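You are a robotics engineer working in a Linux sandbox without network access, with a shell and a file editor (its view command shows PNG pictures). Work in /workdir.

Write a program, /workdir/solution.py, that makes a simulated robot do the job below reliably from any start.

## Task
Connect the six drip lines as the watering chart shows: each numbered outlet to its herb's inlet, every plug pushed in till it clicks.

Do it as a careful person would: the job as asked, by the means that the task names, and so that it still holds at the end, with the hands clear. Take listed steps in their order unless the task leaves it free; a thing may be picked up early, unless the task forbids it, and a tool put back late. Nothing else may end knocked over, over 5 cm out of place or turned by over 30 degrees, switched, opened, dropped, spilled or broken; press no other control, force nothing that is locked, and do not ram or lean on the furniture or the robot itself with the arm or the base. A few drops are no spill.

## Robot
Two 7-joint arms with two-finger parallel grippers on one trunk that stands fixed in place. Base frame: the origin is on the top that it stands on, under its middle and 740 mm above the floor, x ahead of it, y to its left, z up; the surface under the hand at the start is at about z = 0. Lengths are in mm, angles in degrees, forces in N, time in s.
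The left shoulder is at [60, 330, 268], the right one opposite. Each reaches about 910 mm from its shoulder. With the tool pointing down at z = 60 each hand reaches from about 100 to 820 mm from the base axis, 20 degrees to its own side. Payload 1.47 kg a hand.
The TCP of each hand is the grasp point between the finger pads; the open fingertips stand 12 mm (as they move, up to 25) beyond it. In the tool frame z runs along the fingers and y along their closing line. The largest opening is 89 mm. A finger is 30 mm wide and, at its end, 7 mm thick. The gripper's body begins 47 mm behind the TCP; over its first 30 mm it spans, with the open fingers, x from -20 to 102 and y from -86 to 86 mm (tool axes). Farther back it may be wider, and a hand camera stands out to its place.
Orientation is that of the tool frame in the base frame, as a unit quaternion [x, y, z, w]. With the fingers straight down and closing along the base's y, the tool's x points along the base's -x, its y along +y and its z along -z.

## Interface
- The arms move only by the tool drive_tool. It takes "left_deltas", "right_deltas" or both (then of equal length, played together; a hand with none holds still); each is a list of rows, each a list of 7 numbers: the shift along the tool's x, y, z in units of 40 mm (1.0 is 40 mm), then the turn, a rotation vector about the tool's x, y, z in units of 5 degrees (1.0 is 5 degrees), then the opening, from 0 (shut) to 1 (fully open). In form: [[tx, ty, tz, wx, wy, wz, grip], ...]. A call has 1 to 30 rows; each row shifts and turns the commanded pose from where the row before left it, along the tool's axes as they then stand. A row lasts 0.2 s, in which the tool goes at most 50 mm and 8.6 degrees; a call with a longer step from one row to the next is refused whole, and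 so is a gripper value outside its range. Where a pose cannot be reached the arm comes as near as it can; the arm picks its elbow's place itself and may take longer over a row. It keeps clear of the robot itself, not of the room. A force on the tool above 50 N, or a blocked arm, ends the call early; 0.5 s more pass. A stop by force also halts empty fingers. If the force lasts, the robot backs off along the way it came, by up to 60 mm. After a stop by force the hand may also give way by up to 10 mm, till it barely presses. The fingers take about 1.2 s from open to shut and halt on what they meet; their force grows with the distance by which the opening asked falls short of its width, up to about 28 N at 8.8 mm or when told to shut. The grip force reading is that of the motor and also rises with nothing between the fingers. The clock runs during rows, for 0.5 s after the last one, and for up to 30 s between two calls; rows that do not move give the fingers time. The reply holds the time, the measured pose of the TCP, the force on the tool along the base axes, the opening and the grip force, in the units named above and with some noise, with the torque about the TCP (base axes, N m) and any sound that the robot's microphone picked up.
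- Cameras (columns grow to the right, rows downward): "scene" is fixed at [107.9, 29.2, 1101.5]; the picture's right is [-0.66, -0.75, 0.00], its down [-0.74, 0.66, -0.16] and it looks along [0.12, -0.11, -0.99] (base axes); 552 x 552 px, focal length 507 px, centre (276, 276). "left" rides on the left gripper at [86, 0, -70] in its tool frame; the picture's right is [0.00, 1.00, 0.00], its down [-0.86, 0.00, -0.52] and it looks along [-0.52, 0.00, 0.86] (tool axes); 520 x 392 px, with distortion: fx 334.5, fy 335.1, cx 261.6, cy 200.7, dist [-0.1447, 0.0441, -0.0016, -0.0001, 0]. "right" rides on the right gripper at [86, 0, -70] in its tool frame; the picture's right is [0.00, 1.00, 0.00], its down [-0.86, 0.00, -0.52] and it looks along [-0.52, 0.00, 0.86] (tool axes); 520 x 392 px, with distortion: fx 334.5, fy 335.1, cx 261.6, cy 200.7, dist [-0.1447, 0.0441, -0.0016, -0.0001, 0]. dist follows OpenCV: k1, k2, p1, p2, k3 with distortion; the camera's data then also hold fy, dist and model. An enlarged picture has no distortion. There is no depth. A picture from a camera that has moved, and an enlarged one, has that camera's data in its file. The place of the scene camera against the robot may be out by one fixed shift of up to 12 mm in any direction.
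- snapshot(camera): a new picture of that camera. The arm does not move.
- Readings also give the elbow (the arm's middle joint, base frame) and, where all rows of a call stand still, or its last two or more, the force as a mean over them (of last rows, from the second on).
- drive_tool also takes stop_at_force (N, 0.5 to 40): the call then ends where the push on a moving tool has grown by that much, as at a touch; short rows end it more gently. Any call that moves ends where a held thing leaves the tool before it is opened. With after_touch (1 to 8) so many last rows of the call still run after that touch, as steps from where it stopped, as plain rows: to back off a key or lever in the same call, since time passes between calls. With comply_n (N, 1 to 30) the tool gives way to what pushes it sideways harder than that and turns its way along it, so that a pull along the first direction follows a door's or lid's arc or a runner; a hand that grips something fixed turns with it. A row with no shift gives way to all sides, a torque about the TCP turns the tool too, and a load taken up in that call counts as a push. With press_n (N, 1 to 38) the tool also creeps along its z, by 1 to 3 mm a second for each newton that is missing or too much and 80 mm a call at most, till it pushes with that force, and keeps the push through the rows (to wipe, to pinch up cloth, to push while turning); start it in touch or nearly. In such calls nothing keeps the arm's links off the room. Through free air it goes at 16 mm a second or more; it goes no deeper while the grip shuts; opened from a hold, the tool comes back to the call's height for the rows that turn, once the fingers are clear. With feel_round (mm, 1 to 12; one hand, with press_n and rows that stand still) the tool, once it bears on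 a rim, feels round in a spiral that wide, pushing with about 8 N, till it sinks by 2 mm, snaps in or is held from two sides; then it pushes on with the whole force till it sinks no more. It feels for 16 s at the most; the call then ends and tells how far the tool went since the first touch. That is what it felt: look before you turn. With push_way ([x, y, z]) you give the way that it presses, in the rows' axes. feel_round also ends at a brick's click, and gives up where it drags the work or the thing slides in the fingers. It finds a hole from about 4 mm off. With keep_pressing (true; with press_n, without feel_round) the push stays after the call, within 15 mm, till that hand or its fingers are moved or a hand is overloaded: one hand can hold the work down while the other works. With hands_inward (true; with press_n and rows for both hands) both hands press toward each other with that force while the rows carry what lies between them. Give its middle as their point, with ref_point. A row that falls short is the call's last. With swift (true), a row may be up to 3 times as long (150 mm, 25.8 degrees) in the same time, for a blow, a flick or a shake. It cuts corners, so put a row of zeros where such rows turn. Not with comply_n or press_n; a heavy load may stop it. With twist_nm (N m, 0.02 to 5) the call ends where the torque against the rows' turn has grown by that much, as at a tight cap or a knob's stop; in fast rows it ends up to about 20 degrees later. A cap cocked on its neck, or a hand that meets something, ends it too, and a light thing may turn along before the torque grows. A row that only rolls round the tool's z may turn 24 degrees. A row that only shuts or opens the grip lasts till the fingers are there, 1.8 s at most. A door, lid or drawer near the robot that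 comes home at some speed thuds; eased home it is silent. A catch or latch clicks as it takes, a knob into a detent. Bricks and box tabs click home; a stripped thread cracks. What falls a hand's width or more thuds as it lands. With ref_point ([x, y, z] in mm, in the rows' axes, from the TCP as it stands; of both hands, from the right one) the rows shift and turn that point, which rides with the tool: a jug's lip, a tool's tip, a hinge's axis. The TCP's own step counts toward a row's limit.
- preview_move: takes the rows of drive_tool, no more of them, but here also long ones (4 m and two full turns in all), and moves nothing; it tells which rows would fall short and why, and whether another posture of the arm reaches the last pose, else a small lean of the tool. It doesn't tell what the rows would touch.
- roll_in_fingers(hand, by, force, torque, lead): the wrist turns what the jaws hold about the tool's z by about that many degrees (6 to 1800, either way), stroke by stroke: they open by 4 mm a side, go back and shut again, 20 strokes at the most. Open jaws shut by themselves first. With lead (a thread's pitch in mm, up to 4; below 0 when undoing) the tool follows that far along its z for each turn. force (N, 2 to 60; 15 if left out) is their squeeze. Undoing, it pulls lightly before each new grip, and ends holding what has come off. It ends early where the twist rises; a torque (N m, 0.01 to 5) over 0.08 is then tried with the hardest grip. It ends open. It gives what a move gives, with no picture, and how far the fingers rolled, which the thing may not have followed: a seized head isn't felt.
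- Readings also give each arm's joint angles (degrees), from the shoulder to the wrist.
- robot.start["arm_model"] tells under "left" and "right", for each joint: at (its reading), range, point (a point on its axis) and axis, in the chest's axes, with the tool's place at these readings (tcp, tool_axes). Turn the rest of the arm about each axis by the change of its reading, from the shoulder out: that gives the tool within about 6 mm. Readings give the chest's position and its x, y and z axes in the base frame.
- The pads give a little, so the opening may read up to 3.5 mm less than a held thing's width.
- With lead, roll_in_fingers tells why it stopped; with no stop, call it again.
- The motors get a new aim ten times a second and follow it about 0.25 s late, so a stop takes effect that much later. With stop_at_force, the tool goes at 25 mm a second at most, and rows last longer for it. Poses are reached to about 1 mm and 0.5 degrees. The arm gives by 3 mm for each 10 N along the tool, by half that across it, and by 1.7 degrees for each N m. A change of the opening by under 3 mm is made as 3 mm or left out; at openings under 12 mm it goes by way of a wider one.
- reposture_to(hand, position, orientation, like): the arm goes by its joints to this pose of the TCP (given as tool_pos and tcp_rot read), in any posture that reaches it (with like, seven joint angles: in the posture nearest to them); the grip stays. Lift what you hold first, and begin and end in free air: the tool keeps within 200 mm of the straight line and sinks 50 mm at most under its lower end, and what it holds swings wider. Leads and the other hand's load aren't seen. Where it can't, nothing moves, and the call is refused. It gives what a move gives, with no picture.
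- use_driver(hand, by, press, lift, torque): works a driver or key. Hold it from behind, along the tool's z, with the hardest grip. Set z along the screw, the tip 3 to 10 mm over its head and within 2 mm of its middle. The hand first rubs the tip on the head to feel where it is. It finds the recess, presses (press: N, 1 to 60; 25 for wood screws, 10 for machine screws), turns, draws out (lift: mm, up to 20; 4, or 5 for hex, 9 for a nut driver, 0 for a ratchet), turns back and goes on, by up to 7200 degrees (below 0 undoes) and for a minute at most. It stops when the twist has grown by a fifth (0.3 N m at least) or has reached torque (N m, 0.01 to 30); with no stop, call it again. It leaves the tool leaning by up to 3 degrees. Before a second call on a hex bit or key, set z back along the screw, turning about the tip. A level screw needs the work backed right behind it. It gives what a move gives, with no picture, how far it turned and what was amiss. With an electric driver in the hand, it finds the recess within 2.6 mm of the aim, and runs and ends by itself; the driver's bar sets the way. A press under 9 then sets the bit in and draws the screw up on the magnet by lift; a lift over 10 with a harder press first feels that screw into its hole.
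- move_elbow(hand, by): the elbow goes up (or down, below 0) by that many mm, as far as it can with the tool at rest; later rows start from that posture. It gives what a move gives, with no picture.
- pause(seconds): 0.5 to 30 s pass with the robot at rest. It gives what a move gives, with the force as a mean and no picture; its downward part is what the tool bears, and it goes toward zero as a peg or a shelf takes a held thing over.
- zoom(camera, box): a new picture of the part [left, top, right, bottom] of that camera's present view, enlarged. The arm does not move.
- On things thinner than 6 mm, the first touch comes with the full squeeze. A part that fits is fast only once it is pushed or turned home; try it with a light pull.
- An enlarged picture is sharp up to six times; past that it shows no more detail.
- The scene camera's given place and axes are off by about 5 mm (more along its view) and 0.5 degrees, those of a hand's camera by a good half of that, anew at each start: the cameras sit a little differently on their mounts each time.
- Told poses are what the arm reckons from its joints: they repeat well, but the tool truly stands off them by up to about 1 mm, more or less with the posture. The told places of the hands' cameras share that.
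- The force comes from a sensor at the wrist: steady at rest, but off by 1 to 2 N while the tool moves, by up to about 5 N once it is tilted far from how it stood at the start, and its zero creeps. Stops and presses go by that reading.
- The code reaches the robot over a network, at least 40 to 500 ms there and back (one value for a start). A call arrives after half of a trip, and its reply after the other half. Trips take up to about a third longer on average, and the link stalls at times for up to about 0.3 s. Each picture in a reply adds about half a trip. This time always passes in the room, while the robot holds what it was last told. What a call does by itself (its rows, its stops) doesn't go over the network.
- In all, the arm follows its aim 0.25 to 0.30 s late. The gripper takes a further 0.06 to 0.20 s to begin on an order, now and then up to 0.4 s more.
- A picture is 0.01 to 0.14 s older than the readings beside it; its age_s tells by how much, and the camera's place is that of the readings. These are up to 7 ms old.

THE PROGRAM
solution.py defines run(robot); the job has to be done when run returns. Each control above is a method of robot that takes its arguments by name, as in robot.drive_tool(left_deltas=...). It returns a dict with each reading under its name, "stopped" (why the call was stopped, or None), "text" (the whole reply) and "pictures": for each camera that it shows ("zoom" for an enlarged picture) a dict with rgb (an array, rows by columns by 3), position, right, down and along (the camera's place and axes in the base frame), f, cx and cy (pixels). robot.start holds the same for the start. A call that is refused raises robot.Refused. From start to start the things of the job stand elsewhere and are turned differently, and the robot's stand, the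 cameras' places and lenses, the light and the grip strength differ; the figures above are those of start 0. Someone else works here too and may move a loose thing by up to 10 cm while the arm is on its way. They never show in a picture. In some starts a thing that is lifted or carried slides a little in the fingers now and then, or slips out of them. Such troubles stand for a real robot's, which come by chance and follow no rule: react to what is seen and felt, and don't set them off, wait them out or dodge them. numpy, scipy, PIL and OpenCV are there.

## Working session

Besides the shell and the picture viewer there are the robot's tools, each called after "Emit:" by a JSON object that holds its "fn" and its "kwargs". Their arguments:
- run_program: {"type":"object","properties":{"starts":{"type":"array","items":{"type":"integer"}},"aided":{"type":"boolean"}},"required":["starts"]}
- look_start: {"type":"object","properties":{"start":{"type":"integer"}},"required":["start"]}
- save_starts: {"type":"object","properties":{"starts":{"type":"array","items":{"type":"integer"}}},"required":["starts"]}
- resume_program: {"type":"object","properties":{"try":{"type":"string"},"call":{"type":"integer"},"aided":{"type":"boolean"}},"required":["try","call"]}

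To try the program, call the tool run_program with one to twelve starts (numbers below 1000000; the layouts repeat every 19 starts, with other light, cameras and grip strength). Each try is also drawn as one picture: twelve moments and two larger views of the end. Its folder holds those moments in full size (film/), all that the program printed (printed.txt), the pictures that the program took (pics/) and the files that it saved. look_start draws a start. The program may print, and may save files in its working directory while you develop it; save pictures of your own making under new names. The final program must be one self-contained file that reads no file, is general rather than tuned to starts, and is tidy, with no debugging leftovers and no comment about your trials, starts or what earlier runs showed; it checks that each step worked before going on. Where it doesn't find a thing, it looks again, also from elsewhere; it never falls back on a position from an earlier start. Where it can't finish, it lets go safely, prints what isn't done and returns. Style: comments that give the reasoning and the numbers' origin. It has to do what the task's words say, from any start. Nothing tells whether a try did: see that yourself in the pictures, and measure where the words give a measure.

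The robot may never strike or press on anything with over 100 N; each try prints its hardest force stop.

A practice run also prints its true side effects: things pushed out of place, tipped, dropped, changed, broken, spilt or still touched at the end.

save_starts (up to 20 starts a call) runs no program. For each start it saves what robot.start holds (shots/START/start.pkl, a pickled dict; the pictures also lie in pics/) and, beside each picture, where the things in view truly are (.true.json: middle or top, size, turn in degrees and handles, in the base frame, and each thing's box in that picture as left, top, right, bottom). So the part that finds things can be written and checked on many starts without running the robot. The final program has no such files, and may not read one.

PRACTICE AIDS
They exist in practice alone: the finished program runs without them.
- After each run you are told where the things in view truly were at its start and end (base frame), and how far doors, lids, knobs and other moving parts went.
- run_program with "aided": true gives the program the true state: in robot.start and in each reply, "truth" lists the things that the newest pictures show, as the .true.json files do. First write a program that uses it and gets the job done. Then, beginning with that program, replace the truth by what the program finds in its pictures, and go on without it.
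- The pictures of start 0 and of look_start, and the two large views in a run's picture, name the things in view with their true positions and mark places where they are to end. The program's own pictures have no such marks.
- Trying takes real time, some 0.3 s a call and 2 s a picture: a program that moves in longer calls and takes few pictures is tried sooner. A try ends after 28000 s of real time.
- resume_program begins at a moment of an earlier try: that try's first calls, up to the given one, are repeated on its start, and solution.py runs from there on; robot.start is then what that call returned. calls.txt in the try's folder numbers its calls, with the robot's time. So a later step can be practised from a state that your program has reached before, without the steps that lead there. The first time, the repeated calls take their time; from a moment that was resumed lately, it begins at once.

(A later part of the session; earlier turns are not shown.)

```bash
cd /workdir && cat src/b_geom.py src/d_fit.py src/e_rig.py | grep -v '#DBG$'
```

```text
# ---------------------------------------------------------------- geometry

def unit(v):
    v = np.asarray(v, float)
    return v / np.maximum(np.linalg.norm(v, axis=-1, keepdims=True), 1e-9)


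def heading(yaw):
    """The level direction at an angle from the base's x."""
    return np.array([np.cos(np.radians(yaw)), np.sin(np.radians(yaw)), 0.0])


def yaw_of(v):
    return float(np.degrees(np.arctan2(v[1], v[0])))


def wrap(angle):
    return (angle + 180.0) % 360.0 - 180.0


def at_height(p, z):
    return np.array([p[0], p[1], z], float)


def about_z(angle):
    return Rotation.from_euler("z", angle, degrees=True).as_matrix()


def attitude(yaw, tilt=0.0, roll=0.0):
    """Tool axes with the fingers down and the camera looking along yaw.

    Tilt swings the fingertips forward, roll swings them to the left.
    """
    turn = Rotation.from_euler("ZXY", [yaw, roll, -tilt], degrees=True)
    return turn.as_matrix() @ np.diag([-1.0, 1.0, -1.0])


def turn_between(a, b):
    """Rotation vector in degrees, in the axes a, that turns a into b."""
    return Rotation.from_matrix(a.T @ b).as_rotvec(degrees=True)


def between(start, end, step, turn):
    """Poses along the straight way from start (left out) to end."""
    (p, a), (q, b) = start, end
    w = turn_between(a, b)
    n = int(np.ceil(max(np.linalg.norm(q - p) / step, np.linalg.norm(w) / turn, 1)))
    return [(p + (q - p) * t, a @ Rotation.from_rotvec(w * t, degrees=True).as_matrix())
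            for t in np.arange(1, n + 1) / n]


def sample(image, uv):
    """Bilinear values of an image at pixel places of any shape (..., 2)."""
    rows = np.ascontiguousarray(uv, np.float32).reshape(len(uv), -1, 2)
    values = [cv2.remap(image, rows[i:i + 30000], None, cv2.INTER_LINEAR, borderMode=cv2.BORDER_REPLICATE)
              for i in range(0, len(rows), 30000)]      # OpenCV takes under 2^15 rows at once
    return np.concatenate(values).reshape(uv.shape[:-1] + image.shape[2:])


class View:
    """A picture together with the camera that took it."""

    def __init__(self, picture, shift=0.0):
        self.rgb = np.asarray(picture["rgb"], np.float32)
        self.eye = np.asarray(picture["position"], float) + shift
        self.axes = np.array([picture[k] for k in ("right", "down", "along")], float).T
        self.focal = np.array([picture["f"], picture.get("fy", picture["f"])], float)
        self.centre = np.array([picture["cx"], picture["cy"]], float)
        self.dist = np.asarray(picture.get("dist", np.zeros(5)), float)
        self.size = np.array(self.rgb.shape[1::-1])

    def project(self, points):
        c = (np.asarray(points, float) - self.eye) @ self.axes
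        # The lens polynomial folds back far outside the picture, hence the clip.
        n = np.clip(c[..., :2] / np.maximum(c[..., 2:], 1.0), -1.5, 1.5)
        if self.dist.any():
            k1, k2, p1, p2, k3 = self.dist
            x, y = n[..., 0], n[..., 1]
            r = x * x + y * y
            n = np.stack([x * k + 2 * p1 * x * y + p2 * (r + 2 * x * x),
                          y * k + 2 * p2 * x * y + p1 * (r + 2 * y * y)], -1)
        return n * self.focal + self.centre

    def sees(self, points, margin=1.0):
        uv = self.project(points)
        return ((uv >= margin) & (uv <= self.size - 1 - margin)).all(-1)

    def aside(self, point):
        """How many pixels to the side of the picture's middle a point lies."""
        return abs(self.project(point)[0] - self.centre[0])

    def onto(self, point, z):
        """Where the line of sight through a point meets the height z."""
        return self.eye + (point - self.eye) * (z - self.eye[2]) / (point[2] - self.eye[2])

    def colours(self, points):
        return sample(self.rgb, self.project(points))


# ------------------------------------------------- fitting shapes to pictures

def blur(image, sigma):
    return cv2.GaussianBlur(np.asarray(image, np.float32), (0, 0), sigma)


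def search(score, start, spread, rounds=8, count=400):
    """Maximise a vectorised score by the cross-entropy method: (best, its score)."""
    rng = np.random.default_rng(0)
    best = np.array(start, float)
    tries = best + rng.standard_normal((3 * count, len(best))) * spread
    for _ in range(rounds):
        tries[0] = best
        scores = score(tries)
        elite = tries[np.argsort(-scores)[:count // 8]]
        best = elite[0]
        # Spread about the best try, not the mean, so the search does not close in too early.
        mix = rng.standard_normal((count, len(elite))) / np.sqrt(len(elite))
        tries = elite[:len(elite) // 4].mean(0) + 0.9 * mix @ (elite - best)
    return best, float(scores.max())


def across(view, image, a, b, inside, gap, count=7):
    """Mean step of an image across the segments a-b, inner side minus outer, and their lengths in px."""
    t = ((np.arange(count) + 0.5) / count)[:, None]
    ua, ub = view.project(a), view.project(b)
    if view.dist.any():
        uv = view.project(a[..., None, :] + (b - a)[..., None, :] * t)
    else:
        uv = ua[..., None, :] + (ub - ua)[..., None, :] * t
    normal = unit(ub - ua)[..., ::-1] * [1, -1]
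    normal *= np.sign((normal * (view.project(inside) - ua)).sum(-1, keepdims=True))
    offset = gap * normal[..., None, :]
    step = sample(image, uv + offset) - sample(image, uv - offset)
    return step.mean(2), np.linalg.norm(ub - ua, axis=-1)


def mount_error(camera, views):
    """How far the camera sits from its given place, in tool axes, judged by the open fingers.

    In the mean of several pictures the dark fingers stay and the background fades.
    """
    grey = np.mean([view.rgb.mean(2) for view in views], 0)
    edges = np.concatenate([FINGER_EDGES, FINGER_EDGES * [1, -1, 1]])
    inside = np.array([[4, 46 * np.sign(edge[0, 1]), -4] for edge in edges])
    shift = np.zeros(3)
    for sigma, spread in ((2.5, 3.5), (0.8, 0.5)):
        image = blur(grey, sigma)

        def score(shifts):
            s = shifts[:, None]
            step, _ = across(camera, image, edges[:, 0] - s, edges[:, 1] - s, inside - s, sigma)
            return np.sqrt(np.maximum(-step, 0)).mean(1)

        shift, _ = search(score, shift, spread)
    return shift


# ------------------------------------------------------ sockets and the chart

@dataclass(eq=False)
class Socket:
    centre: np.ndarray
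    axis: np.ndarray = None        # the way a plug goes in
    name: str = ""
    is_outlet: bool = False
    partner: "Socket" = None       # the socket that the chart joins it to
    colour: str = None             # of the plug that is in it
    gap: float = np.inf            # between that plug's body and the face, as last seen
    pressed: int = 0               # how often a plug in it had to be pushed again

    @property
    def yaw(self):
        return yaw_of(self.axis)

    @property
    def is_done(self):
        return self.gap < CLICKED

    @property
    def seat(self):
        """The middle of a plug's body when it is home."""
        return self.centre - BODY_HALF * self.axis


def ring_response(rgb):
    """How much each place of a 1 mm grid looks like a brass ring around a dark hole."""
    light = rgb.mean(2)
    brass = blur((rgb[..., 1] - rgb[..., 2]) / (blur(light, 6) + 20), 0.7)

    def around(image, radius):
        angles = np.radians(np.arange(0, 360, 30))
        return np.array([np.roll(image, (round(radius * np.sin(a)), round(radius * np.cos(a))), (0, 1))
                         for a in angles])

    # Two thirds of the way round, the ring has to be yellower than both its sides.
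    ring = around(brass, (RING_INNER + RING_OUTER) / 2) - np.maximum(around(brass, RING_OUTER + 3), brass)
    return blur(np.sort(ring, 0)[3:8].mean(0), 0.7)


def find_rings(views):
    """The twelve places where at least two views agree on a ring, or fewer if some are missing."""
    depths = np.arange(150, 251, 3) + min(view.eye[0] for view in views)
    heights = np.arange(10, 90)
    ys = np.arange(-700, 700)
    volume = np.zeros((len(depths), len(heights), len(ys)), np.float32)
    for layer, x in zip(volume, depths):
        votes = np.zeros((len(views),) + layer.shape, np.float32)
        for vote, view in zip(votes, views):
            near = view.sees(np.stack(np.broadcast_arrays(x, ys, heights.mean()), -1))
            points = np.stack(np.broadcast_arrays(x, ys[near], heights[:, None]), -1)
            vote[:, near] = ring_response(view.colours(points)) * view.sees(points, 12)
        layer[:] = np.sort(votes, 0)[-2]
    best, rings, strengths = volume.max(0), [], []
    for _ in range(13):
        row, column = np.unravel_index(best.argmax(), best.shape)
        rings.append(np.array([depths[volume[:, row, column].argmax()], ys[column], heights[row]], float))
        strengths.append(best[row, column])
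        best[:, max(column - 20, 0):column + 21] = 0
    return [ring for ring, s in zip(rings[:12], strengths) if s > max(1.2 * strengths[12], 0.03)]


def spokes(axis, angles):
    """Unit vectors round a level axis; the one at 90 degrees points up."""
    angles = np.radians(angles)[:, None]
    return np.cos(angles) * np.cross(UP, axis) + np.sin(angles) * UP


def fit_ring(views, centre, axis, spread):
    """The middle of a socket from the edges of its ring and rim, and how clearly they show."""
    circle = spokes(axis, np.arange(0, 360, 12))
    for gap, spread in ((1.0, spread), (0.4, 0.5)):
        images = []
        for view in views:
            px_per_mm = view.focal[0] / np.linalg.norm(centre - view.eye)
            rgb = blur(view.rgb, max(0.7 * gap * px_per_mm, 0.5))
            images.append((rgb[..., 1] - rgb[..., 2], rgb.mean(2)))

        def score(centres):
            total = 0
            for view, (brass, light) in zip(views, images):
                def on(image, radius):
                    return sample(image, view.project(centres[:, None] + radius * circle))
                steps = [on(brass, RING_OUTER - gap) - on(brass, RING_OUTER + gap),
                         on(brass, RING_INNER + gap) - on(brass, RING_INNER - gap),
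                         on(light, RIM) - (on(light, RIM - 1.2) + on(light, RIM + 1.2)) / 2]
                total = total + np.mean([np.arcsinh(step / 10).mean(1) for step in steps], 0)
            return total / len(views)

        centre, clarity = search(score, centre, spread)
    return centre, clarity


def make_sockets(rings, views):
    """Sockets from left to right. Those of one box share a face, whose normal they get."""
    sockets = []
    for ring in sorted(rings, key=lambda ring: -ring[1]):
        nearest = sorted(views, key=lambda view: view.aside(ring))[:3]
        centre, _ = fit_ring([v for v in nearest if v.sees(ring, 12)], ring, heading(0), 1.5)
        sockets.append(Socket(centre))
    for socket in sockets:
        # Outlets stand 35 mm apart, inlets 98 mm.
        socket.is_outlet = any(0 < np.linalg.norm(socket.centre - other.centre) < 60 for other in sockets)
    if len(sockets) != 12 or sum(socket.is_outlet for socket in sockets) != 6:
        raise Setback("six outlets and six inlets were not found")
    for _, box in itertools.groupby(sockets, lambda socket: socket.is_outlet):
        box = list(box)
        x, y, _ = np.array([socket.centre for socket in box]).T
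        slope = np.polyfit(y, x, 1)[0] if len(box) > 1 else 0.0
        for socket in box:
            socket.axis = unit([1.0, -slope, 0.0])
    return sockets


def blobs(mask, least):
    """Boxes (left, top, width, height, area) of the mask's parts, and the mask without smaller ones."""
    _, labels, stats, _ = cv2.connectedComponentsWithStats(mask.astype(np.uint8))
    keep = 1 + np.flatnonzero(stats[1:, 4] >= least)
    return stats[keep], np.isin(labels, keep)


def otsu(values):
    return cv2.threshold(np.clip(values, 0, 255).astype(np.uint8), 0, 255, cv2.THRESH_OTSU)[0]


def glyph(ink, mask):
    """A word or digit cut out and brought to one size, so that a dot product compares two."""
    if not len(rows):
        raise Setback("some writing could not be made out")
    cut = ink[rows.min():rows.max() + 1, columns.min():columns.max() + 1]
    small = blur(cv2.resize(cut, (96, 24), interpolation=cv2.INTER_AREA), 1.3)
    return unit((small - small.mean()).ravel())


def without_rim(mask):
    """The mask without those parts that touch its border."""
    labels, _ = ndimage.label(mask)
    return mask & ~np.isin(labels, np.concatenate([labels[0], labels[-1], labels[:, 0], labels[:, -1]]))


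def read_label(socket, views):
    """The white digit or word on the face above a socket, seen square on."""
    view = min(views, key=lambda view: view.aside(socket.centre))
    half = 17 if socket.is_outlet else 48          # half way to the next socket
    left, up = np.meshgrid(np.arange(half, -half, -0.4), np.arange(46, 9, -0.4))
    points = socket.centre + left[..., None] * np.cross(UP, socket.axis) + up[..., None] * UP
    ink = view.colours(points).min(2)
    return glyph(ink, without_rim(blobs(ink > otsu(ink), 60)[1]))


def read_chart(view, foot):
    """The chart's rows as (digit, word). A row is a dark tile with a digit, an arrow and a word."""
    # Seen square on; the board leans back by about 20 degrees.
    lean = np.array([np.sin(np.radians(20)), 0, np.cos(np.radians(20))])
    left, up = np.meshgrid(np.arange(220, -220, -0.6), np.arange(380, -50, -0.6))
    points = foot + left[..., None] * heading(90) + up[..., None] * lean
    grey = view.colours(points).mean(2)
    paper = blur(cv2.morphologyEx(blur(grey, 1.5), cv2.MORPH_CLOSE, np.ones((91, 91))), 10)
    ink = 1 - grey / paper
    marks, dark = blobs(ink > 0.3, 60)
    x, y, w, h, area = marks.T
    # Tiles measure about 40 by 33 mm and stand in one column.
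    tiles = marks[(w > 50) & (w < 90) & (h > 42) & (h < 80) & (area > 0.6 * w * h)]
    tiles = [t for t in tiles if (np.abs(tiles[:, 0] - t[0]) < 30).sum() >= 4]
    if len(tiles) != 6:
        raise Setback("the chart's six rows were not found")
    rows = []
    for left, top, width, height, _ in sorted(tiles, key=lambda tile: tile[1]):
        tile = np.s_[top + 2:top + height - 2, left + 2:left + width - 2]
        # Blur may open the tile above and below its digit, but not to the digit's sides.
        flanked = (dark[tile].cumsum(1) > 5) & (dark[tile][:, ::-1].cumsum(1) > 5)[:, ::-1]
        digit = glyph(-ink[tile], blobs(flanked & ~dark[tile], 60)[1])
        in_row = (x > left + width) & (np.abs(y + h / 2 - top - height / 2) < height / 4) & (h < height)
        row = marks[in_row & (h > height / 6)]
        row = row[np.argsort(row[:, 0])]
        if len(row) < 2:
            raise Setback("a row of the chart could not be read")
        # The word follows the arrow and ends at the first gap wider than those between letters.
        gaps = row[2:, 0] - row[1:-1, 0] - row[1:-1, 2]
        letters = row[1:2 + int(np.argmax(np.append(gaps > height / 3, True)))]
        mask = np.zeros_like(dark)
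        for lx, ly, lw, lh, _ in letters:
            mask[ly:ly + lh, lx:lx + lw] = True
        rows.append((digit, glyph(ink, mask)))
    return rows


def pair_sockets(sockets, rows, views):
    """Join outlets to inlets by matching the chart's writing to the labels above the sockets."""
    chosen = []
    for column, is_outlet in enumerate((True, False)):
        group = [socket for socket in sockets if socket.is_outlet == is_outlet]
        likeness = np.array([row[column] for row in rows]) @ np.array([read_label(s, views) for s in group]).T
        order = linear_sum_assignment(-likeness)[1]
        if (likeness.argmax(1) != order).any():
            raise Setback("the chart's writing does not match the labels clearly")
        for i, socket in enumerate(group):
            socket.name = f"{'outlet' if is_outlet else 'inlet'} {i + 1} from the left"
        chosen.append([group[i] for i in order])
    for outlet, inlet in zip(*chosen):
        outlet.partner, inlet.partner = inlet, outlet
```

```bash
cd /workdir && cat src/f_plug.py | grep -v '#DBG$'
```

```text
# ------------------------------------------------------------ plugs and lines

@dataclass(eq=False)
class Plug:
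    colour: str
    centre: np.ndarray
    axis: np.ndarray               # toward the nose
    roll: float = 0.0              # 0 with a flat side down
    clarity: float = 0.0           # how well the pictures bear this pose out

    @property
    def yaw(self):
        return yaw_of(self.axis)

    @property
    def pitch(self):
        return float(np.degrees(np.arcsin(self.axis[2])))

    @property
    def tip(self):
        return self.centre + (BODY_HALF + NOSE) * self.axis

    def is_near(self, other, within):
        return self.colour == other.colour and np.linalg.norm(self.centre - other.centre) < within

    def carried(self, before, after):
        """This plug after the tool that holds it went from one pose to another."""
        turn = after[1] @ before[1].T
        return replace(self, centre=after[0] + turn @ (self.centre - before[0]), axis=turn @ self.axis)


def disc(radius):
    return cv2.getStructuringElement(cv2.MORPH_ELLIPSE, (2 * radius + 1, 2 * radius + 1))


def balanced(rgb):
    """The picture without its colour cast, taking the mat, table and fingers as grey."""
    pixels = rgb.reshape(-1, 3)
    top = pixels.max(1)
    grey = pixels[(pixels.min(1) > 0.7 * top) & (top > 30) & (top < 245)]
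    return rgb / np.median(grey / grey.mean(1, keepdims=True), 0) if len(grey) else rgb


class Plan:
    """Pictures from one place, redrawn as seen from above in squares of 1 mm, with a mask for each colour.

    The boxes, from x = front on, are left out: the planters have nearly the orange line's colour.
    White is sought a little farther, since that line lies next to them and may get pushed up to them.
    """

    def __init__(self, views, low, high, z, front):
        self.view, self.z = views[0], z
        self.corner = np.round(low[:2])
        x, y = np.meshgrid(np.arange(self.corner[0], high[0]), np.arange(self.corner[1], high[1]))
        self.points = np.stack([x, y, np.full_like(x, z)], -1)
        seen = np.array([view.sees(self.points) for view in views])
        beyond = x - self.view.onto(front * heading(0), z)[0]
        self.seen = seen.any(0) & (beyond < 6)
        rgb = balanced(np.choose(seen.argmax(0)[..., None],
                                 [sample(blur(view.rgb, 0.6), view.project(self.points)) for view in views]))
        hue, purity, light = cv2.split(cv2.cvtColor(rgb, cv2.COLOR_RGB2HSV))
        nearest = np.argmin([np.abs(wrap(hue - h)) for h in HUES.values()], 0)
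        chroma = purity * light
        vivid = (purity > 0.2) & (chroma > np.maximum(28, 0.4 * cv2.dilate(chroma, np.ones((5, 5))))) & (beyond < 0)
        masks = {}
        for i, colour in enumerate(HUES):
            mask = vivid & (nearest == i)
            # A glint bleaches a plug's top face: light gaps belong to a colour where it is thicker than a line.
            closed = cv2.morphologyEx(np.uint8(mask), cv2.MORPH_CLOSE, np.ones((9, 9)))
            thick = cv2.morphologyEx(closed, cv2.MORPH_OPEN, disc(5)) > 0
            masks[colour] = mask | (thick & ~vivid & (light > blur(light, 3)))
        self.masks = {colour: np.float32(mask & self.seen) for colour, mask in masks.items()}
        # White is what is narrow and clearly lighter than the ground around it. This mask is
        # graded, or a strip of light table would break up into pieces that look like plugs.
        pale = np.uint8(np.clip(rgb.min(2), 0, 255))
        ground = np.maximum(cv2.morphologyEx(blur(pale, 1.5), cv2.MORPH_OPEN, np.ones((25, 25))),
                            cv2.medianBlur(pale, 51))
        whiteness = np.interp((pale - ground) / np.maximum(255 - ground, 40), [0.18, 0.45], [0, 1])
        self.masks["white"] = np.float32(whiteness * (self.seen & (purity < 0.2) & ~np.any(list(masks.values()), 0)))
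        self.taken = np.max(list(self.masks.values()), 0).round()

    def others(self, colour):
        return self.taken - self.masks[colour].round()

    def at(self, image, points):
        return sample(image, points[..., :2] - self.corner)

    def share(self, mask, centres, axes, along, aside):
        """How much of a grid of points, laid out about each centre and axis, lies in the mask."""
        a, b = (np.ravel(v)[:, None] for v in np.meshgrid(along, aside))
        axes = np.reshape(axes, (-1, 1, 3))
        return self.at(mask, np.reshape(centres, (-1, 1, 3)) + a * axes + b * np.cross(UP, axes)).mean(1)

    def plugs(self, colour):
        """Thick pieces of one colour that end on one side and go on thinly on the other."""
        # Where another line parts this colour it may be hiding it, which counts for a good half.
        closed = cv2.morphologyEx(self.masks[colour], cv2.MORPH_CLOSE, disc(8))
        mask = np.maximum(self.masks[colour], 0.6 * closed * cv2.dilate(self.others(colour), disc(2)))
        thick = cv2.distanceTransform(np.uint8(mask.round()), cv2.DIST_L2, 3)
        spots = self.points[(thick > 5) & (thick < 13) & (thick > cv2.dilate(thick, np.ones((5, 5))) - 1)]
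        if not len(spots):
            return []
        ways = np.array([heading(yaw) for yaw in range(0, 360, 8)])
        centres, axes = np.repeat(spots, len(ways), 0), np.tile(ways, (len(spots), 1))
        soft = blur(mask, 1.0)

        def share(along, aside):
            return self.share(soft, centres, axes, along, aside)

        fit = (share([-11, -6, 0, 6, 11], [-5.5, 0, 5.5]) + 0.5 * share([-17, -21, -25], [0]) - 0.5
               - 0.6 * share([17, 21, 25], [-3, 0, 3]) - 0.4 * share([-17, -21, -25], [-7.5, 7.5])
               - 0.4 * share([-9, 0, 9], [-12, 12]))
        found = []
        while fit.max() > 0.5:
            best = fit.argmax()
            found.append(Plug(colour, centres[best], axes[best], clarity=float(fit[best])))
            fit[np.linalg.norm(centres - centres[best], axis=1) < 24] = 0
        return found

    def obstacle(self, soles, plug, plugs):
        """How tall the thing is that the fingers' soles would land on beside one of the plugs; 0 if there is none."""
        heights = 2 * LINE_RADIUS * (self.at(self.taken, soles) > 0.7)
        for other in plugs:
            along, aside, _ = ((soles - other.centre) @ about_z(other.yaw)).T
            body = (np.abs(along + 2) < BODY_HALF + 5) & (np.abs(aside) < BODY_RADIUS + 4)
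            # The dark nose is in no mask.
            nose = (np.abs(along - BODY_HALF - NOSE / 2) < NOSE / 2) & (np.abs(aside) < 2.5)
            heights[nose | body & (self.at(self.masks[other.colour], soles) > 0.7)] = 14 * (other is not plug)
        return np.percentile(heights * (MAT + heights > soles[:, 2]), 97)

    def cover(self, plug, length):
        """How far back from its tip, within that length, a plug is crossed by other lines; 0 if it is not."""
        back = np.arange(1, length)
        return back[self.at(self.others(plug.colour), plug.tip - back[:, None] * plug.axis) > 0.5].max(initial=0)

    def follow(self, colour, start, farthest, gap=10):
        """How far along its line from start each square of a colour is, over gaps where other lines cross it.

        Infinite off the line and beyond farthest.
        """
        own = self.masks[colour].round()
        line = cv2.dilate(own, disc(gap // 2))
        reached = line * (np.linalg.norm(self.points[..., :2] - start[:2], axis=-1) < 6)
        distance = np.zeros_like(own)
        for _ in range(0, farthest, 3):
            distance += 3 * (reached == 0)
            reached = line * cv2.dilate(reached, disc(3))
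        return np.where(own * reached > 0, distance, np.inf)

    def end_of(self, distance):
        """The last point of a line as it was followed."""
        found = np.isfinite(distance)
        return self.points.reshape(-1, 3)[np.where(found, distance, -1).argmax()]

    def burden(self, plug, plugs):
        """The one of the plugs whose loose end lies across this plug's line, and would be scooped up with it."""
        bare = self.follow(plug.colour, plug.centre, 210, gap=2)
        if not ((bare > 200) & np.isfinite(bare)).any():
            crossing = np.linalg.norm(self.points - self.end_of(bare), axis=-1) < 20
            for other in plugs:
                if other.colour != plug.colour and self.follow(other.colour, other.centre, 180)[crossing].min() < 180:
                    return other
        return None

    def holds_on_line(self, plug, start, farthest, crowded):
        """Where the fingers fit round a plug's line, not far along it from start: (place, way to start), best first.

        If crowded, other lines may cover some of the ground under the fingers.
        """
        own, distance = self.masks[plug.colour].round(), self.follow(plug.colour, start, farthest + 20)
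        # Spread a little to the sides, so that it can be read next to the line too.
        distance = ndimage.minimum_filter(np.minimum(distance, farthest + 20), 9)
        # The fingers, 30 mm wide, have to come down behind the boot.
        behind = np.linalg.norm(self.points - plug.centre, axis=-1) > BODY_HALF + BOOT + 20
        spots = self.points[(blur(own, 1.5) > 0.85) & behind & (distance <= farthest)]
        if not len(spots):
            return []
        ways = np.array([heading(yaw) for yaw in range(0, 180, 6)])
        centres, axes = np.repeat(spots, len(ways), 0), np.tile(ways, (len(spots), 1))
        straight = self.share(blur(own, 1.5), centres, axes, np.arange(-15, 16, 3), [-1.5, 1.5])
        blocked = self.share(self.taken, centres, axes, np.arange(-18, 19, 3), np.outer([1, -1], [7, 11, 14.5]))
        axes *= np.where(self.at(distance, centres + 9 * axes) > self.at(distance, centres - 9 * axes), -1, 1)[:, None]
        cost = self.at(distance, centres) / 200 - straight + 10 * blocked
        fits = (straight > 0.7) & (blocked < (0.4 if crowded else 0.01))
        return [(centres[i], axes[i]) for i in np.argsort(cost) if fits[i]]


def prism(poses):
    """Corners (n, 2 ends, 6, 3) and face normals (n, 8, 3) of plug bodies at (x, y, z, yaw, pitch, roll)."""
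    frames = Rotation.from_euler("ZYX", poses[:, 3:] * [1, -1, 1], degrees=True).as_matrix()
    radial = spokes(heading(0), np.arange(0, 360, 30))
    ends = np.array([[-1.0, 0, 0], [1.0, 0, 0]])
    corners = BODY_HALF * ends[:, None] + BODY_RADIUS * radial[::2]
    return (poses[:, None, None, :3] + np.einsum("nij,ekj->neki", frames, corners),
            np.einsum("nij,kj->nki", frames, np.vstack([radial[1::2], ends])))


def edge_match(view, image, gap, tint, poses):
    """How well the edges of bodies at these poses lie on edges in the picture, with the tint inside."""
    k = np.arange(6)
    # Each of the 18 edges as its two corners and the two faces that meet in it.
    first, second = np.r_[k, k, k + 6], np.r_[k + 6, (k + 1) % 6, (k + 1) % 6 + 6]
    face_a, face_b = np.r_[k, k, k], np.r_[(k - 1) % 6, 0 * k + 6, 0 * k + 7]
    corners, normals = prism(poses)
    corners = corners.reshape(-1, 12, 3)
    facing = (normals * unit(view.eye - corners[:, np.r_[k, 0, 6]])).sum(-1)
    # Faces fade out as they turn away, so that the score has no jumps.
    shown = np.clip(0.5 + 4 * facing, 0, 1)
    a, b = shown[:, face_a], shown[:, face_b]
    step, length = across(view, image, corners[:, first], corners[:, second], poses[:, None, :3], gap, 5)
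    edge = np.maximum(a, b) * np.arcsinh(np.linalg.norm(step, axis=-1) / 10)
    outline = np.abs(a - b) * np.arcsinh(np.maximum(step @ tint, 0) / 10)
    return (length * (edge + outline)).sum(1) / (length * np.maximum(a, b)).sum(1)


def fit_plug(views, plug, spread):
    """The plug's pose in the pictures, sought within about spread (mm and degrees) of the given one."""
    tint = np.full(3, 1 / 3)
    if plug.colour in HUES:
        tint = unit(np.cos(np.radians(HUES[plug.colour] - np.array([0, 120, 240]))))
    guess, spread = np.array([*plug.centre, plug.yaw, plug.pitch, plug.roll]), np.array(spread, float)
    scales = [view.focal[0] / np.linalg.norm(plug.centre - view.eye) for view in views]
    # The body looks the same every 60 degrees, so two rolls cover all where the roll is open.
    fits = [(guess + [0, 0, 0, 0, 0, roll], 0) for roll in (0, 30) if roll < 3 * spread[5]]
    # From blurred to sharp (mm).
    for gap, reach in ((1.4, 1.0), (0.6, 0.5), (0.22, 0.2)):
        images = [blur(view.rgb, max(0.8 * gap * scale, 0.6)) for view, scale in zip(views, scales)]

        def score(poses):
            match = [edge_match(view, image, max(gap * scale, 0.8), tint, poses)
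                     for view, image, scale in zip(views, images, scales)]
            off = np.abs(poses - guess) / spread
            # A blurred picture says little about depth and pitch: there the guess counts for more.
            return np.mean(match, 0) - 0.02 * gap ** 2 * (off[:, :5] ** 2).sum(1) - np.maximum(off - 3, 0).sum(1)

        fits = [search(score, pose, spread * reach, rounds=6, count=240) for pose, _ in fits]
        if reach == 1.0:
            fits.append((guess, 0))    # in case that the blurred picture misled
    pose, clarity = max(fits, key=lambda fit: fit[1])
    axis = np.cos(np.radians(pose[4])) * heading(pose[3]) + np.sin(np.radians(pose[4])) * UP
    return replace(plug, centre=pose[:3], axis=axis, roll=(pose[5] + 30) % 60 - 30, clarity=clarity)
```

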